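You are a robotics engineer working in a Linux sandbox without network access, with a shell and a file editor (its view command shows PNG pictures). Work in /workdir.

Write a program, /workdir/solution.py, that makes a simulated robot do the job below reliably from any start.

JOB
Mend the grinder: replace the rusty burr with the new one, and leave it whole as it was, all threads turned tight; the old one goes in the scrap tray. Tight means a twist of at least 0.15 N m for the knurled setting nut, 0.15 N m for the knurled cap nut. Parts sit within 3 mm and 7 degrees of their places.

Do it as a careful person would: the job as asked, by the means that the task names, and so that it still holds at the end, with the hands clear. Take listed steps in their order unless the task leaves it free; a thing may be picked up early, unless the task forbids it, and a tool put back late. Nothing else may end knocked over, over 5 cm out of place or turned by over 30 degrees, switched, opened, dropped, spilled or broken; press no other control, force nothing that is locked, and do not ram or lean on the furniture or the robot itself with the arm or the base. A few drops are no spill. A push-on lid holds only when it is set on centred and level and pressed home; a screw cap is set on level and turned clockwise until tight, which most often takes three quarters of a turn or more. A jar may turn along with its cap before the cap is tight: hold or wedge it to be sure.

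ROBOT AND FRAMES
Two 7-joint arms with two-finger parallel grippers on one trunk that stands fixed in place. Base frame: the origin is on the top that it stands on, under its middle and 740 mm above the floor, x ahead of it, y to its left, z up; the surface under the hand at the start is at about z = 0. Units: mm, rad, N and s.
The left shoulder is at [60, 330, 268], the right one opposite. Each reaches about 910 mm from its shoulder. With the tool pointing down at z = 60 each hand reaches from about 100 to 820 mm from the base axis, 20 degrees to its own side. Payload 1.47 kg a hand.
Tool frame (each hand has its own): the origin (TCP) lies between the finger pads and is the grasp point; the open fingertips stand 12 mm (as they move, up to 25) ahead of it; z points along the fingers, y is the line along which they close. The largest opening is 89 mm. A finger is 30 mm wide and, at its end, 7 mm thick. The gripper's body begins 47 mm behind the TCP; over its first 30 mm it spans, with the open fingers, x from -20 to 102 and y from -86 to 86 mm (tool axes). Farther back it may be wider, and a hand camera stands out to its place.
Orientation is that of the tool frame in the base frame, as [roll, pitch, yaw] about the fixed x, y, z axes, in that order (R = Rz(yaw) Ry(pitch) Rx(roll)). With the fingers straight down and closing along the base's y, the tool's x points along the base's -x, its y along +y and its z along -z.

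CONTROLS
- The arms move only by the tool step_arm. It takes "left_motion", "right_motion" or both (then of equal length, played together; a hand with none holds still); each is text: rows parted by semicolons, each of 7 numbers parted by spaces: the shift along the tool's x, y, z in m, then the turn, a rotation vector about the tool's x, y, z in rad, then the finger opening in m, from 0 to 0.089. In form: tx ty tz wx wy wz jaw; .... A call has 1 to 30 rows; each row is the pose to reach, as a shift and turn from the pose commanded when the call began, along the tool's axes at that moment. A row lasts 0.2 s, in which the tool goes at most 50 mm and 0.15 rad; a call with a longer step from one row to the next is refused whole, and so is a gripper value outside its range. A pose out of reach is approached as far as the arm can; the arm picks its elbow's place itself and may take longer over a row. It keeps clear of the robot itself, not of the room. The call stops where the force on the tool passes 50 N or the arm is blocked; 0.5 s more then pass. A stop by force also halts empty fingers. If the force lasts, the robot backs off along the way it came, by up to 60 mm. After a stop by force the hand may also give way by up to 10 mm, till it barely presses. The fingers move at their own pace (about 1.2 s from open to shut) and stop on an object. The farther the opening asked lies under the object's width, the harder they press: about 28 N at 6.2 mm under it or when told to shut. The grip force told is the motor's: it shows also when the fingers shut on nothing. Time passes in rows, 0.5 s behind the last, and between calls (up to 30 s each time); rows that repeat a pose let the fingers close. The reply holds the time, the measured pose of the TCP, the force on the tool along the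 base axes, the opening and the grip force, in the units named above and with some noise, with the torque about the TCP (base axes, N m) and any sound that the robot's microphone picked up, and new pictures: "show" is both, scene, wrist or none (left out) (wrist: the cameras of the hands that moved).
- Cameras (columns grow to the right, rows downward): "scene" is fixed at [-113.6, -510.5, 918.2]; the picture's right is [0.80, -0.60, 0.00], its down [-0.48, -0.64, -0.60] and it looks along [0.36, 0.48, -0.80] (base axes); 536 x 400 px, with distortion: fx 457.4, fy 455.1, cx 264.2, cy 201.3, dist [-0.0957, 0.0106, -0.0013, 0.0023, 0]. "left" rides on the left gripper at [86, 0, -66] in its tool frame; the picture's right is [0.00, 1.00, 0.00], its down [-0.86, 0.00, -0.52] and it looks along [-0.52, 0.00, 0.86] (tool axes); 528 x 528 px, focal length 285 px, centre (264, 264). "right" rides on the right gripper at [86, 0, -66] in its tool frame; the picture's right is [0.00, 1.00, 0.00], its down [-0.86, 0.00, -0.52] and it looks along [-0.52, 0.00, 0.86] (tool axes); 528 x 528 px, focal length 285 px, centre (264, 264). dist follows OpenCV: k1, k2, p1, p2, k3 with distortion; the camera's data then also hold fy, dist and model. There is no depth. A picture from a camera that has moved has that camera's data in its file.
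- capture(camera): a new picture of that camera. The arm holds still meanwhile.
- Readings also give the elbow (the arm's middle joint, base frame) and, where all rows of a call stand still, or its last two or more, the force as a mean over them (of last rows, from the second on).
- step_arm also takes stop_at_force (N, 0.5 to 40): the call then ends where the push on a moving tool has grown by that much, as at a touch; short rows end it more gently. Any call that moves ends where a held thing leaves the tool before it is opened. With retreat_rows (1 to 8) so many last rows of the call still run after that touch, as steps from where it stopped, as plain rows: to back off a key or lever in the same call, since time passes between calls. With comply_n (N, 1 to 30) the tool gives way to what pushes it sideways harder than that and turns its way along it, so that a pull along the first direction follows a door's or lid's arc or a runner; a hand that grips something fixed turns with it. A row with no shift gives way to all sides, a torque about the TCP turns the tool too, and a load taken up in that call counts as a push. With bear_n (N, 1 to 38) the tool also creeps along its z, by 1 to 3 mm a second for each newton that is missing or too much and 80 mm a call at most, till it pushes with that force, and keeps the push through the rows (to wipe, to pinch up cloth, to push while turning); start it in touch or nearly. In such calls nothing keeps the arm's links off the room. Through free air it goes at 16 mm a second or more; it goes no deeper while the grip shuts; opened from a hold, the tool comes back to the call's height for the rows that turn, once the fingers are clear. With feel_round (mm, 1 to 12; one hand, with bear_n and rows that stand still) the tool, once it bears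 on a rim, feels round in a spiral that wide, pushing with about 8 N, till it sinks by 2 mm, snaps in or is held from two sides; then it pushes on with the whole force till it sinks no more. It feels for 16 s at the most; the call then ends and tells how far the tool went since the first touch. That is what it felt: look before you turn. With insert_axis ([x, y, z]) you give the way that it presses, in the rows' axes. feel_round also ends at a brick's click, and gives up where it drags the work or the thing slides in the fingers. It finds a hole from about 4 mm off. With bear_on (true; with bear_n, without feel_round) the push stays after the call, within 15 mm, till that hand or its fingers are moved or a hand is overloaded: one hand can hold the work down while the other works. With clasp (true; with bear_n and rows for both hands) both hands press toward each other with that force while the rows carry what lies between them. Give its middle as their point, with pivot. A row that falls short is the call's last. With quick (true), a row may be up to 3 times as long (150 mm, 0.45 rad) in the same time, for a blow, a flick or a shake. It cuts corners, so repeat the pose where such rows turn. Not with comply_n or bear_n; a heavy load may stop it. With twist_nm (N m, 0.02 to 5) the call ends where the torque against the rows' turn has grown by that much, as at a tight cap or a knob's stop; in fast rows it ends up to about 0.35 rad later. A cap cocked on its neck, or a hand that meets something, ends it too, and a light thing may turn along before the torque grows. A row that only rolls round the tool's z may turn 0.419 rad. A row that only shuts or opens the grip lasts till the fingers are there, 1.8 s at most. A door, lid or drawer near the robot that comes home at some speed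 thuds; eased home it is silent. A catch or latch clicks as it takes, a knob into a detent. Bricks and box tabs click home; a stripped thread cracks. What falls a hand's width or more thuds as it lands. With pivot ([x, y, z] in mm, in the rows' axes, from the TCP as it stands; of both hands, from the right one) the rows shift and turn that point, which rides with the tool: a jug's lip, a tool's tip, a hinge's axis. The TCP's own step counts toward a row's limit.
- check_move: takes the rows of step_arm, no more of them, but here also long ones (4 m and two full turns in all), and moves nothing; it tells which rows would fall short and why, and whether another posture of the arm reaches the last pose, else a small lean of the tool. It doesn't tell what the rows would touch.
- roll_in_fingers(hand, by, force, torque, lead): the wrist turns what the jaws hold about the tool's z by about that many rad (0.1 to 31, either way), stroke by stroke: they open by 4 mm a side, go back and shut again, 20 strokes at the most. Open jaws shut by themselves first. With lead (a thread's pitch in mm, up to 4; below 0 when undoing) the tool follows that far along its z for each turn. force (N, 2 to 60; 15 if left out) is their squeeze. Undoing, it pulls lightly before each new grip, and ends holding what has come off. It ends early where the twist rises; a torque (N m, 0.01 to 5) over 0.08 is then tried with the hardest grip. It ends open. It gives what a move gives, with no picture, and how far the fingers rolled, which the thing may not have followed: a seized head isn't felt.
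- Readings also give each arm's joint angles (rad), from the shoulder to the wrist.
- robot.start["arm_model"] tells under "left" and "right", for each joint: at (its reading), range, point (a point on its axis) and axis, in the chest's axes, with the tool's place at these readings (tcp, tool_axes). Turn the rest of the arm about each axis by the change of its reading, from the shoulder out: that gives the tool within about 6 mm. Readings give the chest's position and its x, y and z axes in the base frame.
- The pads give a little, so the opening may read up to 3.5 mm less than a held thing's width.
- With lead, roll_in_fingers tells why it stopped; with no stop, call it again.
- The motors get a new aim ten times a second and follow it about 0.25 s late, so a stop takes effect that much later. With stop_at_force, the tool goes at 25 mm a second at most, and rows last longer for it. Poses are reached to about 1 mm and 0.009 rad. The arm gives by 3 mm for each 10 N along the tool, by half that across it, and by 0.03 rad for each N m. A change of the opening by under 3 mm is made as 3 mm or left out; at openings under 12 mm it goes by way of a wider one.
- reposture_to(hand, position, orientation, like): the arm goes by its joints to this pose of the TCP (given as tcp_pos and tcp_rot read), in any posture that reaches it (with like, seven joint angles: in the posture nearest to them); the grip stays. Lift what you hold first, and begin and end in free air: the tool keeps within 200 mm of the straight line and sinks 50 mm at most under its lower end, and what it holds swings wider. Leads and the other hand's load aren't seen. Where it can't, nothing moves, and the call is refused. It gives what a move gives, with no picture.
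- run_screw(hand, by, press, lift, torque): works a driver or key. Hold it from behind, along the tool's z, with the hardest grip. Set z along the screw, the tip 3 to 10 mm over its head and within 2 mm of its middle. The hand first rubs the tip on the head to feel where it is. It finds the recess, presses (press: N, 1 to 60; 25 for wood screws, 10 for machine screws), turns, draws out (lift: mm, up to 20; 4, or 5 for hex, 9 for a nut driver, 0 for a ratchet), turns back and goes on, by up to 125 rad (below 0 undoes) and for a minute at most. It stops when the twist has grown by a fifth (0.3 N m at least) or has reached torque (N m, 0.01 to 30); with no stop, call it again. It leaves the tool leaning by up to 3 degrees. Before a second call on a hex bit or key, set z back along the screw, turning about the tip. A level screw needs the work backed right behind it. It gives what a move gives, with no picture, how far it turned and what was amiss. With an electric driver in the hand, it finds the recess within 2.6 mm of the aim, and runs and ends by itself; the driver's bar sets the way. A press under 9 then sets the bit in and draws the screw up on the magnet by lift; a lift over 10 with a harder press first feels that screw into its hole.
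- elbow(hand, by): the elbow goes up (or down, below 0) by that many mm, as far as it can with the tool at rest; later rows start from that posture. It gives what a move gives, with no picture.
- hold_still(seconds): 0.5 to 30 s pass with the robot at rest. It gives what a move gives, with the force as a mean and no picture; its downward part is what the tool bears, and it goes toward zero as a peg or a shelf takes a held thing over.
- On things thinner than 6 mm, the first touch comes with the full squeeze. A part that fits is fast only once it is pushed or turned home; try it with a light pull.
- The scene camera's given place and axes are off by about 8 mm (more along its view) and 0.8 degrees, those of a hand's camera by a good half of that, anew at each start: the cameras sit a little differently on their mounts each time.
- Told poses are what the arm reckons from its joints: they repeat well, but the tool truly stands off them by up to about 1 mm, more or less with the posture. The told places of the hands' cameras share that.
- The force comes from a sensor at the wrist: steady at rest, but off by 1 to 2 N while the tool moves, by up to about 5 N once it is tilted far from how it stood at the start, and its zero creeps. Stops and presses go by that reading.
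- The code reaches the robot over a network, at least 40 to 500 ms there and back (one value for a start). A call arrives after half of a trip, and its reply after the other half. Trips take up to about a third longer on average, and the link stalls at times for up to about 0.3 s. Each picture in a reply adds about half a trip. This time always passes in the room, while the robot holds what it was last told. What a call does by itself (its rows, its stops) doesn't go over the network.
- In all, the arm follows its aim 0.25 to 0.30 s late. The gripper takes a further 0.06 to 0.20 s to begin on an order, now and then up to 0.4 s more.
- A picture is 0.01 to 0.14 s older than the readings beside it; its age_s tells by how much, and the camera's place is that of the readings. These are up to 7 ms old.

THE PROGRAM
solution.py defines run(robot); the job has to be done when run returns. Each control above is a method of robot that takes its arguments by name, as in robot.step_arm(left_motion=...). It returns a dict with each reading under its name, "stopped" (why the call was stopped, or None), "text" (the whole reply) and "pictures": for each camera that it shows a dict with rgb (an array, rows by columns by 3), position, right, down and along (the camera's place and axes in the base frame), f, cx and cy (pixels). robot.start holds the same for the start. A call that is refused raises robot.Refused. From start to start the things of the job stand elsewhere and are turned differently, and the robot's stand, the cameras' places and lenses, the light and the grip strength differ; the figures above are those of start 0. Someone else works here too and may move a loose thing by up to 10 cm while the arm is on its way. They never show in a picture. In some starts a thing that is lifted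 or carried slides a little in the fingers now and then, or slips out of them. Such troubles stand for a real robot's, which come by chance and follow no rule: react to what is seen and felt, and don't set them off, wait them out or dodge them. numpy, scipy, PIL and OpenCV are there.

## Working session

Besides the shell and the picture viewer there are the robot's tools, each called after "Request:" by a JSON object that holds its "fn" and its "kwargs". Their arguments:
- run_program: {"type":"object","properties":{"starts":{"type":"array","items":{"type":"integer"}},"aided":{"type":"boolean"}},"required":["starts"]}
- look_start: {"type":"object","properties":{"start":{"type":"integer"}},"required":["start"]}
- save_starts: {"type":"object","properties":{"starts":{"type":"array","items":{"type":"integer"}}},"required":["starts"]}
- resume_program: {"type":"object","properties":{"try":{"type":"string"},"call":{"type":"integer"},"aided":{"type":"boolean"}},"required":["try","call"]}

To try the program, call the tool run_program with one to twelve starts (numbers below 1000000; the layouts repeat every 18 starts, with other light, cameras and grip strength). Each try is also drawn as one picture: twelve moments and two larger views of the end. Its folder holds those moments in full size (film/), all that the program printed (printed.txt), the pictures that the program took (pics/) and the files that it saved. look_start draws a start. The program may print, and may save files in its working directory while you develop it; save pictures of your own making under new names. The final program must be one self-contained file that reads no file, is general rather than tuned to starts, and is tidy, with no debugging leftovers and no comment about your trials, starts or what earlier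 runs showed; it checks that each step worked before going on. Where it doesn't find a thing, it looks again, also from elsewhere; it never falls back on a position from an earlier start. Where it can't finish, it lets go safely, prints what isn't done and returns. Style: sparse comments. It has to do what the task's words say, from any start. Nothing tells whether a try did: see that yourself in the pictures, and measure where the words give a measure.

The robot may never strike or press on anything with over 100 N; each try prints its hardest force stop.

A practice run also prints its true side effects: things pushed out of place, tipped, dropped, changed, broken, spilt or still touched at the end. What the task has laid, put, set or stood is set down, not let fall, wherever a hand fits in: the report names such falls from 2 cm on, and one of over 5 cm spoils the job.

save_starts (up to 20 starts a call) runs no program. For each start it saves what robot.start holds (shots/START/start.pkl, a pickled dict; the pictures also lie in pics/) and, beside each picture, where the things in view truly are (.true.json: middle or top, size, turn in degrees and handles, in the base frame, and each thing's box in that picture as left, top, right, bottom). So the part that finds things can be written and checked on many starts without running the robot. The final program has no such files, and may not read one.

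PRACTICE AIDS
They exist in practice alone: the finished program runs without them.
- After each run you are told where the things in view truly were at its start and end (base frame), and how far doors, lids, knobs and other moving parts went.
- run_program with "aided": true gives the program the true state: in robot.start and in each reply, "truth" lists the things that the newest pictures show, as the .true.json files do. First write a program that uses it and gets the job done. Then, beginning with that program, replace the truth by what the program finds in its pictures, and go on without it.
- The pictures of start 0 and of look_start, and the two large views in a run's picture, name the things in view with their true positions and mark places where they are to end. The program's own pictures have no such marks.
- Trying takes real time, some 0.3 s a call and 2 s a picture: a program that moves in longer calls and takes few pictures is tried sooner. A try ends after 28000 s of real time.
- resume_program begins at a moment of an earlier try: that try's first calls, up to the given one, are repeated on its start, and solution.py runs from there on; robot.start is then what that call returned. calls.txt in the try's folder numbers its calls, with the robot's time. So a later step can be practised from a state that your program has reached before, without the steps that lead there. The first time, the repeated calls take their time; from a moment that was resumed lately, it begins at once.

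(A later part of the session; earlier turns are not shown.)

```bash
cd /workdir; cat -n src/f_job.py | sed -n 1,420p
```

```text
     1	# ---------------------------------------------------------------- the scene
     2	
     3	SEEN = 0.4
     4	TIGHT = 0.3
     5	ATTEMPTS = 12
     6	
     7	
     8	class Bench:
     9	    """What stands where, and how the hands find it and find room."""
    10	
    11	    def __init__(self, robot):
    12	        self.hands = [Hand(robot, "left"), Hand(robot, "right")]
    13	        self.hand, self.shunned = self.hands[0], None
    14	        self.parts = grinder_parts()
    15	        self.old_burr, _, self.hopper, _, self.crank, self.cap = self.parts
    16	        self.new_burr = replace(self.old_burr, name="new burr", tint=STEEL)
    17	        self.fitted = list(self.parts)
    18	        self.table = Table()
    19	        self.grinder = self.tray = self.mat = None
    20	
    21	    def use_hand(self, *places):
    22	        """The hand that best reaches the grinder and these places, with the other one out of its way."""
    23	        wrists = np.array([at(self.grinder.p, 480)] + [at(p, 280) for p in places])
    24	
    25	        def cost(hand):
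    26	            by_other_arm = any(flat_distance(p, hand.other_shoulder) < 175 for p in places)
    27	            return max(650, *hand.span(wrists)) + 200 * by_other_arm + 1000 * (hand is self.shunned)
    28	
    29	        hand = min(self.hands, key=cost)
    30	        if hand is not self.hand:
    31	            self.hand.stand_by()
    32	            self.hand = hand
    33	            hand.raise_elbow()
    34	        if not hand.calibrated:
    35	            self.calibrate(hand)
    36	        return hand
    37	
    38	    def look_down(self, hand, p, z, twist=0.0):
    39	        hand.travel(Pose(at(p, z), facing(hand.bearing(p) + twist)))
    40	        return hand.look()
    41	
    42	    def survey(self):
    43	        """Look over the table till the grinder, the tray and the mat are found."""
    44	        best = SEEN
    45	        for x, y in ((310, 230), (270, 150), (290, 340)):
    46	            for hand in sorted(self.hands, key=lambda h: h.side * h.pose.p[1]):
    47	                hand.travel(Pose(np.array([x, hand.side * y, 350.0]), facing(0.0)))
    48	            for hand in self.hands:
    49	                view = hand.look()
    50	                self.note_table(view)
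    51	                value, pose = search(view, replace(BOX, core=stack(self.fitted)),
    52	                                     np.array([270, hand.side * 0.6 * y, 0]), 260, BOX_WALLS)
    53	                if value > best:
    54	                    best, self.grinder = value, pose
    55	            if all(thing is not None for thing in (self.grinder, self.tray, self.mat)):
    56	                self.hands[1].stand_by()
    57	                return
    58	        raise Setback("the grinder, the tray or the mat was not found")
    59	
    60	    def note_table(self, view):
    61	        self.table.add(view)
    62	        self.tray = find_patch(view, "red", 26, (110, 130)) or self.tray
    63	        self.mat = find_patch(view, "blue", MAT_TOP, (110, 110)) or self.mat
    64	
    65	    def calibrate(self, hand):
    66	        """Find how the camera sits on the hand by looking at the grinder from three sides."""
    67	        hand.jaw = 89.0
    68	        aside = upright(self.grinder.p, hand.bearing(self.grinder.p)).place([0, hand.side * 50, 0])
    69	        views = [self.look_down(hand, aside, 300)]
    70	        self.find_grinder(views[0], 25)
    71	        views += [self.look_down(hand, self.grinder.p, z, twist) for twist, z in ((1.6, 250), (-1.6, 235))]
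    72	        solids = [*stack(self.fitted), *BOX.extras]
    73	        mount, grinder = calibrate(views, solids, self.grinder, hand.told_mount)
    74	        if min(view.score(solids, grinder, BOX_WALLS) for view in views) < SEEN:
    75	            raise Setback("the views of the grinder do not agree")
    76	        hand.mount, self.grinder, hand.calibrated = mount, grinder, True
    77	        for view in views:
    78	            self.table.add(view)
    79	
    80	    def find_grinder(self, view, radius):
    81	        for reach in (radius, 130):
    82	            value, pose = search(view, replace(BOX, core=stack(self.fitted)), at(self.grinder.p, 0), reach, BOX_WALLS)
    83	            if value > SEEN:
    84	                self.grinder = upright(at(pose.p, 0), self.grinder.yaw + wrap(pose.yaw - self.grinder.yaw, BOX.period))
    85	                return
    86	        raise Setback("the grinder is not where it was")
    87	
    88	    def check_grinder(self, view, but=None):
    89	        """Bring the grinder's pose up to date, and make sure that it stands under the hand."""
    90	        before, hand = self.grinder, self.hand
    91	        solids = assembly([part for part in self.fitted if part is not but])
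    92	        hidden_by = BOX_WALLS + ([Placed(s, but.seated) for s in but.solids] if but in self.fitted else [])
    93	        if hand.part:
    94	            hidden_by += [Placed(s, before.inverse() @ view.tool @ hand.hold) for s in hand.part.solids]
    95	        shifts = disc_of_shifts(8, 0.5)
    96	        pose = Pose(before.p + shifts[view.scan(solids, before, shifts, hidden_by=hidden_by).argmax()], before.R)
    97	        pose = refine([view], solids, pose, [3, 3, 0.01, 0, 0, 0.05], hidden_by=hidden_by)
    98	        if view.score(solids, pose, hidden_by) > SEEN:
    99	            self.grinder = pose
   100	        else:
   101	            self.find_grinder(self.look_down(hand, before.p, 340), 25)
   102	        if flat_distance(before.p, self.grinder.p) > 4:
   103	            raise Setback("the grinder has moved")
   104	
   105	    def others(self, part):
   106	        """What can hide a part on the grinder, in the grinder's frame."""
   107	        return assembly([other for other in self.fitted if other is not part]) + BOX_WALLS
   108	
   109	    def on_grinder(self, view, part):
   110	        """The height of a part on the shaft, or None if it is not there."""
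   111	        best, top = (SEEN, None), SHAFT_TOP - (50 if part is self.hopper else 0)
   112	        for low in np.arange(part.seat - 1, top, 12):
   113	            hidden_by = [Placed(solid, upright(-low * UP)) for solid in self.others(part)]
   114	            rises = np.arange(0, 12, 0.5)
   115	            scores = view.scan(part.shape.core, self.grinder @ upright(low * UP), np.outer(rises, UP), 0.5, 1.5, hidden_by)
   116	            if scores.max() > best[0]:
   117	                best = scores.max(), low + rises[scores.argmax()]
   118	        return best[1]
   119	
   120	    def note_yaw(self, view, part):
   121	        """Measure how the hopper or the crank is turned on the grinder; a loose crank sags."""
   122	        trials = [self.grinder @ Pose(part.seat * UP, rot_z(part.yaw + by) @ rot_y(sag))
   123	                  for by in np.arange(-0.5, 0.5, 0.03 / part.shape.period) * part.shape.period
   124	                  for sag in (0.0, 0.13)[:1 + (part is self.crank)]]
   125	        pose = max(trials, key=lambda trial: view.scan(part.shape.extras, trial, disc_of_shifts(1.5, 1), 1.0).max())
   126	        pose = refine([view], part.solids, pose, [0.5, 0.5, 1, 0.02, 0.02, 0.05])
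   127	        if view.score(part.shape.extras, pose) < 0.25:
   128	            raise Setback(f"the turn of the {part.name} could not be seen")
   129	        part.yaw = wrap(pose.yaw - self.grinder.yaw)
   130	        if part.home_yaw is None:
   131	            part.home_yaw = part.yaw
   132	
   133	    def level_at(self, view, part, p):
   134	        """The height of what a part stands on, by the colour round its foot."""
   135	        if p[2] > BOX_TOP / 2:
   136	            return BOX_TOP
   137	        angles = np.linspace(0, 2 * PI, 24)
   138	        ring = view.project(p + (part.radius + 6) * np.c_[np.cos(angles), np.sin(angles), 0 * angles])
   139	        for colour, level in (("blue", MAT_TOP), ("red", TRAY_FLOOR)):
   140	            if view.sample(view.coloured(colour), ring).mean() > 0.3:
   141	                return level
   142	        return 0.0
   143	
   144	    def spot(self, view, part, radius):
   145	        """Look for a standing part round its last place."""
   146	        value, pose = search(view, part.shape, part.pose.p, radius)
   147	        level = self.level_at(view, part, pose.p)
   148	        if abs(level - pose.p[2]) > 2:
   149	            value, pose = search(view, part.shape, view.on_level(view.project(pose.p), level), 6)
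   150	        part.lost = value < SEEN + 0.1
   151	        if not part.lost:
   152	            yaw = part.pose.yaw + wrap(pose.yaw - part.pose.yaw, part.shape.period or 2 * PI)
   153	            part.pose = upright(at(pose.p, level), yaw)
   154	        return not part.lost
   155	
   156	    def loose(self, but):
   157	        return [part for part in self.parts + [self.new_burr]
   158	                if part.pose is not None and not part.lost and part not in (but, *self.fitted)]
   159	
   160	    def things(self, but):
   161	        """Points on the grinder and on each loose part whose place is known."""
   162	        return ([self.grinder.place(cloud(assembly(self.fitted) + BOX_WALLS))]
   163	                + [part.pose.place(part.points) for part in self.loose(but)])
   164	
   165	    def unexplained(self, view, part):
   166	        """The places on the table where the view shows something of a part's colour that is not accounted for."""
   167	        odd = view.open & (part.unlike(view.tints) < 2.5) & ~(view.coloured("wood") | view.coloured("blue") | view.coloured("red"))
   168	        for points in self.things(part):
   169	            cv2.fillConvexPoly(odd, cv2.convexHull(np.round(view.project(points)).astype(np.int32)), 0)
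   170	        odd = cv2.morphologyEx(odd, cv2.MORPH_OPEN, np.ones((3, 3), np.uint8))
   171	        odd = cv2.dilate(odd, cv2.getStructuringElement(cv2.MORPH_ELLIPSE, (int(part.radius / 2 + 2) | 1,) * 2))
   172	        places = view.on_level(np.argwhere(odd[::2, ::2])[:, ::-1] * 2, 8) - 8 * UP
   173	        return places[self.on_ground(places) & (np.linalg.norm(places - view.camera.p, axis=1) < 520)]
   174	
   175	    def on_ground(self, points):
   176	        closed = cv2.morphologyEx(self.ground().astype(np.uint8), cv2.MORPH_CLOSE, np.ones((11, 11), np.uint8))
   177	        return closed[self.table.cells(points)] > 0
   178	
   179	    def ground(self):
   180	        """The cells of the table that hold nothing but known things."""
   181	        known = self.table.disc(self.grinder.p, 95) | self.table.disc(self.tray.p, 95) | self.table.disc(self.mat.p, 85)
   182	        patches = cv2.morphologyEx((self.table.bare | known).astype(np.uint8), cv2.MORPH_OPEN, np.ones((5, 5), np.uint8))
   183	        labels = cv2.connectedComponents(patches)[1]
   184	        return labels == labels[self.table.cells(self.grinder.p)]
   185	
   186	    def locate(self, part):
   187	        """Find a part that has been dropped or moved, however it lies."""
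   188	        middle, rejected = part.pose.p, []
   189	        if flat_distance(middle, self.grinder.p) < 70 and self.fits_next(part):
   190	            if self.on_grinder(self.look_round(self.grinder.p, 234, 0.0), part) is not None:
   191	                self.fitted.append(part)
   192	                part.lost = False
   193	                return
   194	        for p, z, twist in ([(middle, 234, twist) for twist in (0.0, 2.1, -2.1)]
   195	                            + [(self.grinder.p, 250, twist) for twist in (1.6, -1.6, 0.0)]
   196	                            + [(np.array([300, y, 0]), 340, twist) for y in (0, 250, -250) for twist in (1.5, -1.5)]):
   197	            view = self.look_round(p, z, twist)
   198	            self.note_table(view)
   199	            fits = guesses([view], part, self.unexplained(view, part))
   200	            if p is self.grinder.p and self.hopper not in self.fitted:
   201	                top = disc_of_shifts(64, 2)
   202	                top = top[np.linalg.norm(top, axis=1) > 28 + 0.3 * part.radius]
   203	                fits += guesses([view], part, self.grinder.place(top + BOX_TOP * UP))
   204	            for value, pose in self.weigh([view], part, fits)[:3]:
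   205	                place = middle_of(part, pose)
   206	                if value > 0.25 and sum(np.linalg.norm(place - other) < 15 for other in rejected) < 1 + (value > SEEN):
   207	                    if self.inspect(part, place):
   208	                        return
   209	                    rejected.append(place)
   210	        raise Missing(f"the {part.name} was not found")
   211	
   212	    def weigh(self, views, part, fits):
   213	        """Fits, best first, with marks off for a wrong colour, for running into a known thing and for lying on clutter."""
   214	        solids = ([Placed(solid, self.grinder) for solid in assembly(self.fitted) + BOX_WALLS]
   215	                  + [Placed(solid, other.pose) for other in self.loose(part) for solid in other.solids])
   216	
   217	        def doubt(points):
   218	            unlike = min(part.unlike(np.median(view.sample(view.tints, view.project(points)), axis=0)) for view in views)
   219	            inside = np.any([solid.contains(points) for solid in solids], axis=0).mean()
   220	            return 0.015 * max(0, unlike ** 2 - 2) + 2 * inside + 0.15 * (1 - self.on_ground(points).mean())
   221	
   222	        return sorted(((value - doubt(pose.place(part.points)), pose) for value, pose in fits), key=lambda fit: -fit[0])
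   223	
   224	    def look_round(self, p, z, twist):
   225	        """Look down from over a place, or from as near to it as there is room."""
   226	        hand = self.use_hand(p)
   227	        hand.jaw = 89.0
   228	        options = [Pose(at(p, z) - [back, 0, 0], facing(hand.bearing(p) + twist)) for back in range(0, 250, 40)]
   229	        hand.travel(self.roomiest(hand, options, 89.0, extra=lambda pose: flat_distance(pose.p, p)))
   230	        return hand.look()
   231	
   232	    def fits_next(self, part):
   233	        return len(self.fitted) == (0 if part.shape is BURR else self.parts.index(part))
   234	
   235	    def inspect(self, part, place):
   236	        """Look at a place from close by and from two sides; tells if the part rests there."""
   237	        hand, views, things = self.use_hand(place), [], np.vstack(self.things(part))
   238	        hand.jaw = 89.0
   239	        options = [Pose(at(place, place[2] + z), facing(hand.bearing(place) + twist))
   240	                   for twist in np.arange(-2.4, 2.5, 0.3) for z in np.array([70, 110, 160, 220]) + np.ptp(part.points[:, 2])]
   241	
   242	        def cost(pose):
   243	            sight = np.linspace(place + 10 * UP, pose.place(hand.mount.p), 12)[1:9]
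   244	            gap = np.linalg.norm(things[::3, None] - sight, axis=2).min()
   245	            again = any(abs(wrap(pose.yaw - view.tool.yaw)) < 1.3 for view in views)
   246	            return pose.p[2] / 2 + 6 * max(0, 20 - gap) + 300 * again
   247	
   248	        for _ in range(2):
   249	            with suppress(OutOfReach):
   250	                hand.travel(self.roomiest(hand, options, 89.0, extra=cost))
   251	                views.append(hand.look())
   252	                views[-1].cover(things, place + 10 * UP)
   253	        if not views:
   254	            return False
   255	        place = at(place, self.level_at(views[0], part, place))
   256	        fits = guesses(views, part, place + disc_of_shifts(25, 1.5), 3.0, 2000)
   257	        value, pose = self.weigh(views, part, [(value - 0.03 * np.clip(abs(middle_of(part, pose)[2] - place[2]) - 2, 0, 7), pose)
   258	                                               for value, pose in fits])[0]
   259	        if value < SEEN - 0.03:
   260	            return False
   261	        part.pose = pose if pose.tilt > 0.3 else upright(at(pose.p, self.level_at(views[0], part, pose.p)), pose.yaw)
   262	        if part is self.hopper and pose.tilt <= 0.3:
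   263	            self.spot(views[-1], part, 6)
   264	        part.lost = False
   265	        return True
   266	
   267	    def crowding(self, but):
   268	        flat = [self.tray.place(cloud(TRAY)), self.mat.place(cloud(MAT))]
   269	        return self.table.crowding(self.ground(), self.things(but) + flat)
   270	
   271	    def roomiest(self, hand, options, opening, but=None, extra=lambda pose: 0.0, then=None):
   272	        """Of some poses for the tool, the one within reach that has most room and strains the arm least.
   273	
   274	        If `then` is given, the pose that lies so far from it counts as well.
   275	        """
   276	        crowding, points = self.crowding(but), hand.points(opening)
   277	
   278	        def stages(pose):
   279	            return [pose, pose @ then] if then else [pose]
   280	
   281	        def cost(pose):
   282	            twist = abs(wrap(pose.yaw - hand.bearing(pose.p)))
   283	            strain = max(hand.strain(pose.place(WRIST)), hand.strain(at(pose.place(WRIST), 480)))
   284	            tries = sum(flat_distance(b.p, pose.p) < 15 and np.linalg.norm(turn_between(b.R, pose.R)) < 0.25
   285	                        for b in hand.blocked)
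   286	            return crowding(pose.place(points)) + strain + 10 * twist + 500 * (twist > 2.75) + 400 * tries
   287	
   288	        ranked = sorted(((sum(map(cost, stages(pose))) + extra(pose), pose) for pose in options), key=lambda item: item[0])
   289	        for value, pose in ranked[:30]:
   290	            if value < math.inf and all(map(hand.can_reach, stages(pose))):
   291	                return pose
   292	        raise OutOfReach(f"the {hand.name} hand does not reach there")
   293	
   294	    def parking(self, hand, tool, twists, then=None):
   295	        """A pose on a bare place near the grinder, for a tool pose that puts the held part on the origin."""
   296	        covered = ~(self.table.bare & self.ground()) | self.table.disc(self.tray.p, 75) | self.table.disc(self.mat.p, 65)
   297	        for points in self.things(hand.part):
   298	            covered[self.table.cells(points)] = True
   299	        room = cv2.distanceTransform((~covered).astype(np.uint8), cv2.DIST_L2, 5) * self.table.CELL
   300	        places = self.table.points[46:112:4, 60:260:4].reshape(-1, 3)
   301	        footprint = (tool @ hand.hold).place(hand.part.points[::5])
   302	        poses = [upright(p, hand.bearing(p) + twist) for p in places[room[self.table.cells(places)] > 30] for twist in twists]
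   303	
   304	        def cost(pose):
   305	            place = pose @ tool.inverse()
   306	            gap = room[self.table.cells(place.place(footprint))].min()
   307	            cramp = max(0, 230 - min(flat_distance(place.p, other.shoulder) for other in self.hands))
   308	            return 0.4 * flat_distance(pose.p, self.grinder.p) + 0.04 * max(0, 85 - gap) ** 2 + 1000 * (gap < 10) + 3 * cramp
   309	
   310	        options = sorted((pose @ tool for pose in poses), key=lambda pose: cost(pose) + hand.strain(pose.place(WRIST)))
   311	        return self.roomiest(hand, options[:400], hand.gripped + 20, hand.part, cost, then)
   312	
   313	
   314	# ---------------------------------------------------------------- the job
   315	
   316	class Repair(Bench):
   317	    def __init__(self, robot):
   318	        super().__init__(robot)
   319	        self.plan = ([(self.take_off, part) for part in reversed(self.parts)]
   320	                     + [(self.put_on, part) for part in [self.new_burr] + self.parts[1:]]
   321	                     + [(self.line_up, self.crank), (self.tighten, self.cap)])
   322	        self.corrections = 0
   323	
   324	    def run(self):
   325	        self.persist(self.survey)
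   326	        self.persist(self.note_crank)
   327	        searches = 2
   328	        while self.plan:
   329	            try:
   330	                self.persist(self.hand.raise_elbow)
   331	                self.persist(*self.plan[0])
   332	                self.plan.pop(0)
   333	            except Missing:
   334	                if self.hopper.lost or not searches:
   335	                    raise
   336	                searches -= 1
   337	                self.plan_search()
   338	
   339	    def plan_search(self):
   340	        """A part that is nowhere to be seen may be in or under the hopper, so that has to go."""
   341	        (step, missing), above = self.plan[0], self.fitted[2:]
   342	        dig = [(self.take_off, part) for part in [*reversed(above), missing]]
   343	        if self.hopper not in self.fitted:
   344	            self.plan.insert(0, (self.move_aside, self.hopper))
   345	        elif step == self.put_on:
   346	            self.plan = dig + [(self.put_on, part) for part in above] + self.plan
   347	        else:
   348	            self.plan = dig + self.plan[len(dig):]
   349	
   350	    def persist(self, step, *arguments):
   351	        self.shunned = None
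   352	        for attempt in range(ATTEMPTS):
   353	            try:
   354	                if attempt:
   355	                    self.back_off()
   356	                if self.hand is self.shunned and self.hand.part:
   357	                    self.park(self.hand)
   358	                return step(*arguments)
   359	            except Setback as setback:
   360	                print(setback)
   361	                if attempt == ATTEMPTS - 1 or isinstance(setback, Missing):
   362	                    raise
   363	                if isinstance(setback, OutOfReach) or attempt % 4 == 3:
   364	                    self.shunned = self.hand
   365	
   366	    def back_off(self):
   367	        hand = self.hand
   368	        if hand.part in self.fitted:
   369	            hand.let_go()
   370	        elif not hand.part and hand.opening > 3 and hand.jaw < 45:
   371	            hand.set_jaw(min(89.0, max(hand.opening + 10, 45.0)))
   372	        try:
   373	            self.rise(hand)
   374	        except OutOfReach:
   375	            hand.shy_away()
   376	            self.rise(hand)
   377	
   378	    def leave(self):
   379	        """Set down what is still held, and clear the hands."""
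   380	        for last_resort in (False, False, True):
   381	            try:
   382	                self.back_off()
   383	                if self.hand.part and not last_resort:
   384	                    self.park(self.hand)
   385	                return self.hand.stand_by()
   386	            except Setback as setback:
   387	                print(setback)
   388	
   389	    def note_crank(self):
   390	        hand = self.use_hand()
   391	        view = self.look_down(hand, self.grinder.p, 270, 0.8)
   392	        self.check_grinder(view, self.crank)
   393	        self.note_yaw(view, self.crank)
   394	        self.hopper.yaw = self.crank.yaw
   395	
   396	    # ------------------------------------------------------------ handling
   397	
   398	    def best_grip(self, hand, part, pose, leans=()):
   399	        """The tool's axes for gripping a standing part; other leans than its own serve only where it is hemmed in."""
   400	        headings = pose.yaw + np.array([0, PI]) if part.shape.period else hand.bearing(pose.p) + np.arange(-10, 11) * 0.25
   401	
   402	        def cost(grip):
   403	            """A part that is not round fixes the tool's twist on the grinder, too."""
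   404	            on_grinder = grip.yaw - pose.yaw + self.grinder.yaw + (part.home_yaw or part.yaw)
   405	            twist = abs(wrap(on_grinder - hand.bearing(self.grinder.p))) if part.shape.period else 0
   406	            off = abs(lean_of(grip.R) - part.lean)
   407	            return 10 * twist + 400 * (twist > 2.75) + 120 * (off > 0.01) + 100 * off
   408	
   409	        options = [grip_pose(part, pose.p, facing(heading, lean)) for heading in headings for lean in (part.lean, *leans)]
   410	        return self.roomiest(hand, options, part.width + 12, part, cost).R
   411	
   412	    def close_in(self, hand, goal, slack=3.0):
   413	        """Go straight down to a grip."""
   414	        hand.move(Pose(at(goal.p, hand.pose.p[2]), goal.R), rest=3)
   415	        hand.tare = hand.force
   416	        if hand.lower(goal, 4, slack):
   417	            hand.shift(UP)
   418	
   419	    def grip(self, hand, part, pose, axes):
   420	        hand.jaw = part.width + 12
```

```bash
cd /workdir; cat -n src/f_job.py | sed -n 420,830p
```

```text
   420	        hand.jaw = part.width + 12
   421	        self.close_in(hand, grip_pose(part, pose.p, axes))
   422	        hand.shut_on(part)
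   423	        hand.hold = hand.measured.inverse() @ pose
   424	        hand.hold.p[1] = 0.0
   425	
   426	    def check_hold(self, hand, view):
   427	        """Measure how the part sits in the fingers; tells whether it sits as it was taken."""
   428	        part, pivot, before = hand.part, np.array([0, 0, 18.0]), view.tool @ hand.hold
   429	        shifts = disc_of_shifts(10, 0.5)[:, [0, 2, 1]] @ view.tool.R.T
   430	        trials, give = [], 0.003 if part is self.cap else 0.03     # a dome's outline does not show its tilt
   431	        for tilt in np.arange(-10, 11, 2) * give:
   432	            pose = view.tool @ Pose(pivot - rot_y(tilt) @ pivot, rot_y(tilt)) @ hand.hold
   433	            scores = view.scan(part.solids, pose, shifts, spacing=1.5) - 0.006 * np.linalg.norm(shifts, axis=1)
   434	            trials.append((scores.max() - 0.3 * abs(tilt), Pose(pose.p + shifts[scores.argmax()], pose.R)))
   435	        pose = max(trials, key=lambda trial: trial[0])[1]
   436	        pose = refine([view], part.solids, pose, [1, 0.3, 1, 0.005, give, 0.05 * bool(part.shape.period)], view.tool)
   437	        if view.score(part.solids, pose) < 0.3:
   438	            return False
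   439	        sunk = before.p[2] - pose.p[2]
   440	        if abs(sunk) < 2.5:
   441	            # The camera judges distance less well than the height at the grip was known.
   442	            ray = pose.place(part.points.mean(axis=0)) - view.camera.p
   443	            pose = Pose(pose.p + 0.8 * sunk * ray / ray[2], pose.R)
   444	        hand.hold = view.tool.inverse() @ pose
   445	        askew = math.acos(min(1.0, (facing(0, part.lean) @ hand.hold.R)[2, 2]))
   446	        return abs(sunk) < 5 and askew < (0.06 if part.pitch else 0.2)
   447	
   448	    def rise(self, hand):
   449	        """Go straight up, giving way where the held part binds on the shaft."""
   450	        for _ in range(5):
   451	            if not hand.move(hand.high(hand.pose), step=5, stop_at_force=6):
   452	                return
   453	            hand.shift(0.15 * at(hand.force, 0) - 2 * UP)
   454	        raise Setback("the hand could not rise freely")
   455	
   456	    def take(self, part, to=None):
   457	        """Get a part into a hand, standing, from wherever it is."""
   458	        places = [] if to is None else [to]
   459	        for _ in range(8):
   460	            if self.hand.part is part:
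   461	                return self.hand
   462	            if self.hand.part:
   463	                self.park(self.hand)
   464	            if part in self.fitted:
   465	                self.lift_off(self.use_hand(*places), part)
   466	            elif part.lost:
   467	                self.locate(part)
   468	            elif part.pose.tilt > 0.3:
   469	                self.stand_up(self.use_hand(part.pose.p), part)
   470	            else:
   471	                self.pick_up(self.use_hand(part.pose.p, *places), part)
   472	        raise Setback(f"the {part.name} could not be taken")
   473	
   474	    def pick_up(self, hand, part):
   475	        before = part.pose
   476	        axes = self.best_grip(hand, part, before, (0.6, 0.3, 0.0, -0.3, -0.6))
   477	        if self.hemmed_in(hand, part, grip_pose(part, before.p, axes), part.width + 12):
   478	            return self.make_room(hand, part)
   479	        hand.jaw = part.width + 20
   480	        hand.travel(grip_pose(part, before.p + 45 * UP, axes))
   481	        if self.spot(hand.look(), part, 14) and flat_distance(before.p, part.pose.p) < 6:
   482	            self.grip(hand, part, part.pose, rot_z(part.pose.yaw - before.yaw) @ axes if part.shape.period else axes)
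   483	            hand.shift(15 * UP, step=8)
   484	            if abs(lean_of(axes) - part.lean) > 0.01:
   485	                self.park(hand)
   486	
   487	    def stand_up(self, hand, part):
   488	        """Tip a fallen part toward its foot; where there is no room for that, lay it somewhere else first."""
   489	        pose, grips = part.pose, list(side_grips(part))
   490	        least = min((tipping(part, grip)[0] for grip in grips), default=0.0)
   491	
   492	        def cost(grip):
   493	            gap = tipping(part, grip)[0] - least
   494	            return 300 * gap + 30 * abs(lean_of(grip.R)) if gap < 0.25 else 350 + 150 * abs(lean_of(grip.R))
   495	
   496	        goal = self.roomiest(hand, grips, part.shape.girth, part, cost)
   497	        if self.hemmed_in(hand, part, goal, part.shape.girth):
   498	            return self.make_room(hand, part)
   499	        if cost(goal) < 350:
   500	            lean, then = tipping(part, goal)[1], None
   501	        else:
   502	            lean = lean_of(goal.R)
   503	            then = goal.inverse() @ min(grips, key=lambda grip: cost(grip) + abs(wrap(grip.yaw - goal.yaw)))
   504	        hand.jaw = part.shape.girth
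   505	        hand.travel(Pose(goal.p + (np.ptp(pose.place(part.points)[:, 2]) + 20) * UP, goal.R))
   506	        part.lost = True
   507	        self.close_in(hand, goal, 7.0)
   508	        hand.shut_on(part, anyhow=True)
   509	        hand.hold = hand.measured.inverse() @ pose
   510	        hand.shift(15 * UP, step=8)
   511	        tool = Pose(np.zeros(3), facing(0, lean))
   512	        tool = Pose(-middle_of(part, tool @ hand.hold), tool.R)
   513	        try:
   514	            self.set_down(hand, self.parking(hand, tool, (-1.8, -1.5, -1.2, 1.2, 1.5, 1.8), then), 20.0)
   515	        except Setback:
   516	            if hand.part:
   517	                self.set_down(hand, goal, 20.0)
   518	            raise
   519	        finally:
   520	            part.lost = True
   521	
   522	    def hemmed_in(self, hand, part, grip, opening):
   523	        tried = any(flat_distance(pose.p, grip.p) < 30 for pose in hand.blocked)
   524	        on_table = middle_of(part, part.pose)[2] < 20 and flat_distance(part.pose.p, self.tray.p) > 60
   525	        return on_table and self.crowding(part)(grip.place(hand.points(opening))) > (60 if tried else 600)
   526	
   527	    def make_room(self, hand, part):
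   528	        if self.hopper in self.loose(part) and flat_distance(self.hopper.pose.p, middle_of(part, part.pose)) < 105:
   529	            self.move_aside(self.hopper)
   530	            part.lost = True
   531	        else:
   532	            self.sweep(hand, part)
   533	
   534	    def move_aside(self, part):
   535	        hand = self.take(part)
   536	        self.table.bare &= ~self.table.disc(part.pose.p, 50)
   537	        self.park(hand)
   538	
   539	    def sweep(self, hand, part):
   540	        """Push a part along the table toward more room, with the fingers shut."""
   541	        points, middle, crowding = part.pose.place(part.points), middle_of(part, part.pose), self.crowding(part)
   542	        options, stroke = [], upright([0, 75, 0])
   543	        for heading, lean in product(np.arange(0, 2 * PI, PI / 18), (-0.9, -0.6, -0.3, 0.0, 0.3, 0.6)):
   544	            R = facing(heading, lean)
   545	            tip = middle + (((points - middle) @ R[:, 1]).min() - 13) * R[:, 1] + (3 + 15 * abs(math.sin(lean))) * UP
   546	            options.append(Pose(tip - fingertip(0) * R[:, 2], R))
   547	
   548	        def cost(pose):
   549	            way, halfway = pose.R[:, 1], pose.place(hand.points(0.0) + stroke.p / 2)
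   550	            return (crowding(halfway) + sum(crowding(points + far * way) for far in (20, 45, 70)) / 3
   551	                    - 3 * flat_distance(middle + 70 * way, self.grinder.p) + 50 * abs(lean_of(pose.R)))
   552	
   553	        start = self.roomiest(hand, options, 0.0, part, cost, stroke)
   554	        hand.jaw, part.lost = 0.0, True
   555	        hand.travel(Pose(start.p + 45 * UP, start.R))
   556	        hand.lower(start, 4, 5.0)
   557	        hand.move(hand.pose @ stroke, step=4, stop_at_force=4)
   558	        hand.shift(3 * UP - 8 * start.R[:, 1])
   559	        part.pose = upright(at(hand.pose.place([0, 30, 25]), 0))
   560	
   561	    def set_down(self, hand, goal, slack=12.0):
   562	        """Lower the held part till it touches, near this pose of the tool, and let go."""
   563	        part = hand.part
   564	        hand.travel(Pose(goal.p + 42 * UP, goal.R))
   565	        touched = hand.shift(-32 * UP, step=5, stop_at_force=3) or hand.shift(-18 * UP, step=2, stop_at_force=3)
   566	        if not touched or hand.measured.p[2] > goal.p[2] + slack:
   567	            self.table.bare &= ~self.table.disc(hand.held.p, 30)
   568	            raise Setback(f"the {part.name} did not meet the surface where it should")
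   569	        hand.let_go()
   570	        hand.shift(-48 * hand.pose.R[:, 2])
   571	
   572	    def stand_on(self, hand, foot, heading):
   573	        """Stand the held part on a point, and see that it stays there."""
   574	        part = hand.part
   575	        hand.travel(hand.pose_for(foot + 42 * UP, heading))
   576	        self.check_hold(hand, hand.look())
   577	        self.set_down(hand, hand.pose_for(foot, heading))
   578	        part.pose = upright(at(part.pose.p, foot[2]), part.pose.yaw)
   579	        if not self.spot(hand.look(), part, 10):
   580	            raise Setback(f"the {part.name} does not stand where it was put")
   581	
   582	    def park(self, hand):
   583	        goal = self.parking(hand, hand.pose_for(np.zeros(3), 0.0), np.arange(-2.0, 2.1, 0.5))
   584	        self.stand_on(hand, at((goal @ hand.hold).p, 0), goal.yaw)
   585	
   586	    # ------------------------------------------------------------ taking apart
   587	
   588	    def take_off(self, part):
   589	        if part is self.old_burr:
   590	            self.scrap(self.take(part, self.tray.p))
   591	        else:
   592	            self.park(self.take(part))
   593	
   594	    def hover(self, hand, part, axes):
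   595	        """Look at the grinder from above it, ready to go down on a part; gives the view."""
   596	        hand.jaw = part.width + 20
   597	        hand.travel(grip_pose(part, at(self.grinder.p, CLEAR_HEIGHT + 3 - part.tip), axes))
   598	        view = hand.look()
   599	        self.check_grinder(view, part)
   600	        return view
   601	
   602	    def lift_off(self, hand, part):
   603	        before = self.grinder @ part.seated
   604	        axes = self.best_grip(hand, part, before)
   605	        view = self.hover(hand, part, axes)
   606	        height = self.on_grinder(view, part) or part.seat
   607	        if height < part.seat + 4 and not part.pitch:
   608	            height = part.seat
   609	        if part.shape.period:
   610	            self.note_yaw(view, part)
   611	            axes = rot_z(wrap(self.grinder.yaw + part.yaw - before.yaw, PI)) @ axes
   612	        if part.pitch:
   613	            hand.spin(-hand.STROKE - hand.roll)
   614	            axes = facing(hand.pose.yaw)
   615	        try:
   616	            self.grip(hand, part, self.grinder @ upright(height * UP, part.yaw), axes)
   617	        except Setback:
   618	            if self.on_grinder(view, part) is None:
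   619	                self.fitted.remove(part)
   620	                part.pose, part.lost = self.grinder, True
   621	            raise
   622	        if part.pitch:
   623	            self.unscrew(hand, part)
   624	        self.fitted.remove(part)
   625	        part.lost = False
   626	        try:
   627	            self.rise(hand)
   628	        except Setback:
   629	            if hand.part:
   630	                self.fitted.append(part)
   631	            raise
   632	
   633	    def unscrew(self, hand, part):
   634	        for _ in range(12):
   635	            angle = hand.STROKE - hand.roll
   636	            level = hand.pose.p[2] + part.pitch * angle / (2 * PI)
   637	            hand.spin(angle, level + 1 - hand.pose.p[2], rest=3)
   638	            if not self.threaded(hand):
   639	                return
   640	            hand.regrip(at(self.grinder.p, level), -hand.STROKE)
   641	        raise Setback(f"the {part.name} did not come free")
   642	
   643	    def threaded(self, hand):
   644	        """Pull lightly to feel whether the nut is held by its thread."""
   645	        start = hand.measured.p[2]
   646	        for _ in range(5):
   647	            if hand.force[2] - hand.tare[2] < -2.0:
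   648	                return True
   649	            if hand.measured.p[2] > start + 2.5:
   650	                return False
   651	            hand.shift(1.2 * UP, rest=3)
   652	        return True
   653	
   654	    def scrap(self, hand):
   655	        part = hand.part
   656	        for twist, z in ((0.0, 260), (1.3, 300), (-1.3, 300), (0.0, 310)):
   657	            heading = hand.bearing(self.tray.p) + twist
   658	            hand.travel(hand.high(Pose(upright(self.tray.p, heading).place([50, 0, z]), facing(heading, part.lean))))
   659	            tray = find_patch(hand.look(), "red", 26, (110, 130))
   660	            if tray:
   661	                break
   662	        else:
   663	            raise Setback("the scrap tray was not found")
   664	        self.tray, foot = tray, tray.place(TRAY_FLOOR * UP)
   665	        self.stand_on(hand, foot, heading_of(self.best_grip(hand, part, upright(foot))))
   666	        if part.pose.p[2] != TRAY_FLOOR or flat_distance(part.pose.p, tray.p) > 35:
   667	            raise Setback("the rusty burr is not in the tray")
   668	
   669	    # ------------------------------------------------------------ putting together
   670	
   671	    def put_on(self, part):
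   672	        if part.pose is None:
   673	            self.find_spare(part)
   674	        if self.hand.part is part:
   675	            self.park(self.hand)    # after a setback it needs a fresh grip
   676	        hand = self.take(part)
   677	        self.slip_on(hand, part)
   678	        if part.pitch:
   679	            self.screw_on(hand, part, tight=part is not self.cap)
   680	        else:
   681	            self.fitted.append(part)
   682	        hand.release()
   683	        self.verify(hand, part)
   684	
   685	    def find_spare(self, part):
   686	        hand = self.use_hand(self.mat.p)
   687	        hand.jaw = 89.0
   688	        part.pose = upright(at(self.mat.p, MAT_TOP))
   689	        self.spot(self.look_down(hand, self.mat.p, 150), part, 60)
   690	
   691	    def verify(self, hand, part):
   692	        """See that a part sits at its height and is turned as it was."""
   693	        view = hand.look()
   694	        self.check_grinder(view, part)
   695	        height = self.on_grinder(view, part)
   696	        if height is None:
   697	            view = self.hover(hand, part, facing(hand.bearing(self.grinder.p), part.lean))
   698	            height = self.on_grinder(view, part)
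   699	        if height is None or abs(height - part.seat) > (6 if part is self.crank else 3):
   700	            raise Setback(f"the {part.name} does not sit in its place")
   701	        if part.shape.period:
   702	            self.note_yaw(view, part)
   703	            if abs(wrap(part.yaw - part.home_yaw - part.drag, part.shape.period)) > 0.07:
   704	                raise Setback(f"the {part.name} is not turned as it was")
   705	
   706	    def slip_on(self, hand, part):
   707	        """Lower the held part over the shaft till it rests on its seat or on the start of its thread."""
   708	        if part.shape.period:
   709	            part.yaw = part.home_yaw + part.drag
   710	            heading = hand.heading_for(self.grinder.yaw + part.yaw)
   711	        else:
   712	            heading = heading_of(self.best_grip(hand, part, self.grinder @ part.seated))
   713	        hand.travel(hand.pose_for(at(self.grinder.p, CLEAR_HEIGHT), heading))
   714	        view = hand.look()
   715	        if not self.check_hold(hand, view):
   716	            raise Setback(f"the {part.name} did not sit well in the fingers")
   717	        self.check_grinder(view)
   718	        if part.shape.period:
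   719	            heading = hand.heading_for(self.grinder.yaw + part.yaw)
   720	        if part.pitch:
   721	            hand.spin(hand.STROKE - hand.roll)
   722	            heading = hand.pose.yaw
   723	        rest, entry = part.seat + part.thread, SHAFT_TOP - (50 if part is self.hopper else 0)
   724	        level, offset = entry + 4, np.zeros(3)
   725	        for attempt in range(12):
   726	            hand.move(hand.pose_for(at(self.grinder.p + offset, level), heading), rest=3)
   727	            if level > entry:
   728	                hand.tare = hand.force
   729	            hand.shift((rest - 6 - level) * UP, step=3, stop_at_force=4 if level > entry else 7)
   730	            if hand.held.p[2] < min(rest + 4, entry - 1.7):
   731	                return
   732	            level, push = hand.held.p[2] + 3, at(hand.force - hand.tare, 0)
   733	            hand.shift(3 * UP)
   734	            if level < entry:
   735	                offset = at(hand.held.p - self.grinder.p, 0) + 0.12 * push + rot_z(2.4 * attempt) @ [1 + 0.15 * attempt, 0, 0]
   736	            elif np.linalg.norm(push) > 0.7 and np.linalg.norm(offset) < 2.5:
   737	                offset = offset + push / np.linalg.norm(push)
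   738	            else:
   739	                offset = rot_z(2.4 * attempt) @ [1.5 + 0.12 * attempt, 0, 0]
   740	        raise Setback(f"the {part.name} did not go over the shaft")
   741	
   742	    def screw_on(self, hand, part, tight):
   743	        about = at(hand.hold.p, 0)
   744	        for stroke in range(14):
   745	            angle, rate = hand.STROKE + hand.roll, 0.25 if stroke < 5 and not hand.held.p[2] < part.seat + 1.5 else 0.1
   746	            firm = hand.spin(-angle, -part.pitch * angle / (2 * PI), rate, about, twist_nm=0.1)
   747	            level = hand.pose.p[2]
   748	            if part not in self.fitted:
   749	                if not firm and not self.threaded(hand):
   750	                    raise Setback(f"the thread of the {part.name} did not catch")
   751	                self.fitted.append(part)
   752	            if firm and (not tight or self.twist_home(hand)):
   753	                if hand.held.p[2] > part.seat + 3.5:
   754	                    raise Setback(f"the {part.name} binds before it is down")
   755	                return
   756	            hand.regrip(at(self.grinder.p, level), hand.STROKE)
   757	            about = np.zeros(3)
   758	        raise Setback(f"the {part.name} did not tighten")
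   759	
   760	    def twist_home(self, hand):
   761	        """Turn in small steps, reading the twist at rest; where the fingers slip, a little less has to do."""
   762	        most = 0.0
   763	        for _ in range(16):
   764	            if most > TIGHT or hand.roll < -hand.STROKE - 0.15:
   765	                break
   766	            hand.spin(-0.05, rest=2)
   767	            most = max(most, hand.torque[2])
   768	        return most > 0.7 * TIGHT
   769	
   770	    def crank_error(self, hand):
   771	        heading = self.grinder.yaw + self.crank.home_yaw
   772	        heading += PI * (abs(wrap(heading - hand.bearing(self.grinder.p))) > PI / 2)
   773	        self.note_yaw(self.hover(hand, self.cap, facing(heading)), self.crank)
   774	        return wrap(self.crank.yaw - self.crank.home_yaw)
   775	
   776	    def grip_cap(self, hand, roll):
   777	        self.hover(hand, self.cap, facing(hand.pose.yaw))
   778	        hand.spin(roll - hand.roll)
   779	        self.grip(hand, self.cap, self.grinder @ self.cap.seated, facing(hand.pose.yaw))
   780	
   781	    def line_up(self, crank):
   782	        """Where the crank stands askew, ease the cap nut and shut the fingers round the knob's place."""
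   783	        hand = self.use_hand()
   784	        while self.corrections < 5 and not -0.035 < self.crank_error(hand) < 0.065:
   785	            self.corrections += 1
   786	            home = self.grinder @ upright(crank.seat * UP, crank.home_yaw + 0.035)
   787	            grips = [grip_pose(crank, home.place([72, 0, 17]), facing(home.yaw + side)) for side in (0, PI)]
   788	            grip = self.roomiest(hand, grips, 60.0)
   789	            self.grip_cap(hand, min(hand.roll, 1.5))
   790	            hand.spin(1.0, 0.2, 0.1, rest=1)
   791	            hand.release()
   792	            hand.jaw = 80.0
   793	            hand.travel(hand.high(grip))
   794	            self.close_in(hand, grip)
   795	            hand.set_jaw(24.0)
   796	            hand.set_jaw(45.0)
   797	            self.grip_cap(hand, hand.STROKE)
   798	            self.screw_on(hand, self.cap, tight=False)
   799	            hand.release()
   800	
   801	    def tighten(self, cap):
   802	        hand = self.use_hand()
   803	        self.grip_cap(hand, hand.STROKE)
   804	        self.screw_on(hand, cap, tight=True)
   805	        hand.release()
   806	        self.verify(hand, cap)
   807	        if abs(self.crank_error(hand)) > 0.08:
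   808	            if self.corrections < 3:
   809	                self.plan += [(self.line_up, self.crank), (self.tighten, cap)]
   810	            else:
   811	                print("Not done: the crank is not turned as it was")
   812	
   813	
   814	def run(robot):
   815	    repair = Repair(robot)
   816	    try:
   817	        repair.run()
   818	    except Setback:
   819	        print("Not done:", ", ".join(f"{step.__name__.replace('_', ' ')} the {part.name}" for step, part in repair.plan))
   820	    repair.leave()
```

```bash
cd /workdir; cat src/z_debug.py; echo ------; cat dev/x10.py; echo -----; cat dev/g.sh; cat dev/ed.py
```

```text
# ---- development hooks
import pickle as _pk, traceback as _tb, functools as _ft
np.set_printoptions(suppress=True, precision=1, linewidth=250)
_LOG = open("log.txt", "w"); _S = dict(n=0, t=0.0, calls=0, truth={}, depth=0, step='')
_NAMES = {"hopper": "brass hopper", "crank": "grinder crank", "setting nut": "knurled setting nut", "cap nut": "knurled cap nut"}
def _log(*a):
    _LOG.write("%4d %6.1f " % (_S['calls'], _S['t']) + " ".join(str(x) for x in a) + "\n"); _LOG.flush()
_print = print
def print(*a):
    _log("!!", *a); _print("c%d t%.0f" % (_S['calls'], _S['t']), _S['step'], *a)
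def _P(P): return "%s y%.1f t%.1f" % (P.p, math.degrees(P.yaw), math.degrees(P.tilt))
def _T(name):
    t = _S['truth'].get(_NAMES.get(name, name))
    return "TRUE[%s y%s t%s z%s]" % (t['centre'][:2], t['yaw'], t['tilt'], t['foot_top_z']) if t else ""
class _Robot:
    def __init__(s, r): s.r = r; s.start = r.start; s.Refused = r.Refused
    def __getattr__(s, k):
        def call(**kw):
            _S['calls'] += 1
            r = getattr(s.r, k)(**kw); _S['t'] = r.get('clock', _S['t']); _S['reply'] = r
            if k == 'capture': _S['truth'] = {t['name']: t for t in r.get('truth') or []}
            if k == 'check_move' and 'fall short' in r['text']: _log('check', r['text'][:130])
            if k in ('elbow', 'reposture_to'): _log(k, kw['hand'], r[kw['hand'] + '_joint angles'], r['stopped'] or '')
            if k == 'step_arm':
                h = 'left' if 'left_motion' in kw else 'right'; rows = kw[h + '_motion'].split(';'); l = np.array(rows[-1].split(), float)
                st = (r['stopped'] or '').replace('the force on the tool changed by as much as was asked', 'touch').replace("; the commanded pose now lies on the row's line, as far along as the tool got", '')
                _log("   mv", h[0], len(rows), l[:3] * 1000, "%.2f" % l[5], "->", r[h + '_tcp_pos'], "q[%s]" % " ".join("%.2f" % q for q in r[h + '_joint angles']), "F", np.array(r.get(h + '_mean force', r[h + '_ft_force'])), "Tz", r[h + '_torque'][2], "o", r[h + '_opening'], st[:250],
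                     *([x for x in r['text'].split('\n') if 'ound' in x or 'heard' in x or 'microphone' in x][:1]))
            return r
        return call
_look = Hand.look
def _look2(self):
    v = _look(self); _S['n'] += 1; name = "%03d_%s" % (_S['n'], self.name[0]); p = _S['reply']['pictures'][self.name]
    _pk.dump({'pic': {k: x for k, x in p.items() if k != 'rgb'}, 'truth': _S['truth'], 'tool': tuple(v.tool), 'mount': tuple(self.mount), 'open': self.opening, 'step': _S['step'],
              'part': self.part and self.part.name, 'hold': self.hold and tuple(self.hold), 'grinder': _S['job'].grinder and tuple(_S['job'].grinder), 'fitted': [(q.name, q.yaw) for q in _S['job'].fitted],
              'loose': [(q.name, tuple(q.pose)) for q in _S['job'].loose(None)], 'bare': np.packbits(_S['job'].table.bare), 'tray': _S['job'].tray and tuple(_S['job'].tray), 'mat': _S['job'].mat and tuple(_S['job'].mat)}, open(name + '.pkl', 'wb'))
    cv2.imwrite(name + '.png', p['rgb'][..., ::-1]); _log("look", name, v.tool.p); return v
Hand.look = _look2
def _trace(owner, name, after=None):
    f = getattr(owner, name) if owner else globals()[name]
    @_ft.wraps(f)
    def g(*a, **k):
        if not after:
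            label = name + " " + " ".join(x.name for x in a if isinstance(x, Part)); _log("==", label)
            if name in ('take_off', 'put_on', 'line_up', 'tighten'): _S['step'] = label
        r = f(*a, **k)
        if after: _log(name, after(r, *a))
        return r
    setattr(owner, name, g) if owner else globals().__setitem__(name, g)
for _n in "move_aside take_off put_on pick_up stand_on lift_off unscrew slip_on screw_on scrap back_off sweep stand_up locate inspect verify plan_search leave line_up tighten".split(): _trace(Repair, _n)
_trace(None, 'search', lambda r, v, sh, ar, rad, *a: "r%d %.2f %s" % (rad, r[0], _P(r[1])))
_trace(None, 'guesses', lambda r, v, p, pl, *a: "n%d " % len(pl) + " | ".join("%.2f %s t%.0f" % (x[0], middle_of(p, x[1])[:2].round(), math.degrees(x[1].tilt)) for x in r[:3]) + " " + _T(p.name))
_trace(Repair, 'weigh', lambda r, s, v, p, f: " | ".join("%.2f %s t%.0f" % (x[0], middle_of(p, x[1]).round(), math.degrees(x[1].tilt)) for x in r[:3]))
_trace(Repair, 'inspect', lambda r, s, p, pl: "%s %s %s mid %s %s" % (p.name, r, _P(p.pose), middle_of(p, p.pose), _T(p.name)))
_trace(Repair, 'calibrate', lambda r, s, h: "%s mount %s %s grinder %s %s" % (h.name, h.mount.p - h.told_mount.p, np.degrees(turn_between(h.told_mount.R, h.mount.R)), _P(s.grinder), _T('hand grinder')))
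_trace(Repair, 'check_grinder', lambda r, s, v, *a: "%s %s" % (_P(s.grinder), _T('hand grinder')))
_trace(Repair, 'on_grinder', lambda r, s, v, p: "%s %s %s" % (p.name, r, _T(p.name)))
_trace(Repair, 'note_yaw', lambda r, s, v, p: "%s %.1f %s" % (p.name, math.degrees(wrap(p.yaw + s.grinder.yaw)), _T(p.name)))
_trace(Repair, 'spot', lambda r, s, v, p, *a: "%s %s %s %s" % (p.name, r, _P(p.pose), _T(p.name)))
_trace(Repair, 'roomiest', lambda r, s, h, o, *a: '%s n%d %s tw %.1f lean %.1f' % (h.name, len(o), r.p, wrap(r.yaw - h.bearing(r.p)), lean_of(r.R)))
_trace(Repair, 'check_hold', lambda r, s, h, v: "%s %s hold %s %.2f world %s %s" % (h.part.name, r, h.hold.p, v.score(h.part.solids, v.tool @ h.hold), _P(v.tool @ h.hold), _T(h.part.name)))
_trace(Repair, 'parking', lambda r, s, h, *a: "%s %s tw %.1f crowd %.0f" % (h.part.name, r.p, wrap(r.yaw - h.bearing(r.p)), s.crowding(h.part)(r.place(h.points(40)))))
_trace(Repair, 'best_grip', lambda r, s, h, p, f, *a: "%s %s tw %.1f lean %.2f crowd %.0f" % (h.name, p.name, wrap(heading_of(r) - h.bearing(f.p)), lean_of(r), s.crowding(p)(grip_pose(p, f.p, r).place(h.points(p.width + 12)))))
_init = Repair.__init__
def _init2(self, robot): _S['job'] = self; _init(self, robot)
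Repair.__init__ = _init2
_run = run
def run(robot):
    try: _run(_Robot(robot))
    except Exception:
        _log(_tb.format_exc()); _print(_tb.format_exc()[-500:])
    _print("end t%.0f calls %d" % (_S['t'], _S['calls']))
------
def print(*a): _log("!!", *a)
_done=set(); _send=Hand.send; _cnt={}
def _send2(self,rows,**o):
    key=_S['step']; J=_S['job']
    moving=np.linalg.norm(rows[-1][0])>30
    if self.part and self.part not in J.fitted and not o and moving and key not in _done and self.part.name in key:
        if key not in _cnt: _cnt[key]=int(_rng.integers(1,13 if 'put' in key else 6)) if _rng.random()<_PD else 9999
        if _cnt[key]<len(rows):
            k=_cnt[key]; _done.add(key); part=self.part; self.part=None; jaw=part.width+8
            rows=rows[:k]+[(a,b,jaw) for a,b,_ in rows[k:k+3]]
            try: _send(self,rows)
            except Setback: pass
            part.pose,part.lost=upright(at(self.held.p,0)),True
            _log('DROP',part.name,1,part.pose.p,key); raise Setback('dropped')
        _cnt[key]-=len(rows)
    return _send(self,rows,**o)
Hand.send=_send2
_run0=_run; _PD=0.45
def _run(robot):
    global _rng
    _rng=np.random.default_rng(int(robot.start['pictures']['left']['rgb'].sum()))
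    _run0(robot); _print(len(_done),[(s.__name__,p.name) for s,p in _S['job'].plan[:1]])
-----
g () 
{ 
    dev/lg.sh $1 $2 $3 "${4:-.}" 400 | grep -vE "^ *[0-9]+ [0-9.]+ (check |look)" | sed -E 's/^ *([0-9]+) [0-9.]+ /\1 /; s/ Tz [-0-9.]+//; s/mv ([lr]) /\1/; s/ -> /→/' | cut -c1-${5:-130}
}
q () 
{ 
    awk -v a=$2 -v b=$3 '$1>=a && $1<=b' runs/$1/log.txt | grep -E "${4:-.}" | grep -vE "^ *[0-9]+ +[0-9.]+ (check |look)" | sed -E 's/^ *([0-9]+) +[0-9.]+ +/\1 /; s/ Tz [-0-9.]+//; s/mv ([lr]) /\1/; s/ -> /→/; s/ +/ /g' | cut -c1-${5:-150}
}
def sub(f,a,b,n=1):
    s=open(f).read(); assert s.count(a)>=1,(f,a); assert n is None or s.count(a)==n,(f,a,s.count(a)); open(f,'w').write(s.replace(a,b))
def between(f,a,b,new):
    s=open(f).read(); i=s.index(a); j=s.index(b,i+1) if b else len(s); open(f,'w').write(s[:i]+new+s[j:])
A,B,C,D,H,J,Z=['src/'+x+'.py' for x in 'a_geo b_parts c_view d_find e_hand f_job z_debug'.split()]
```

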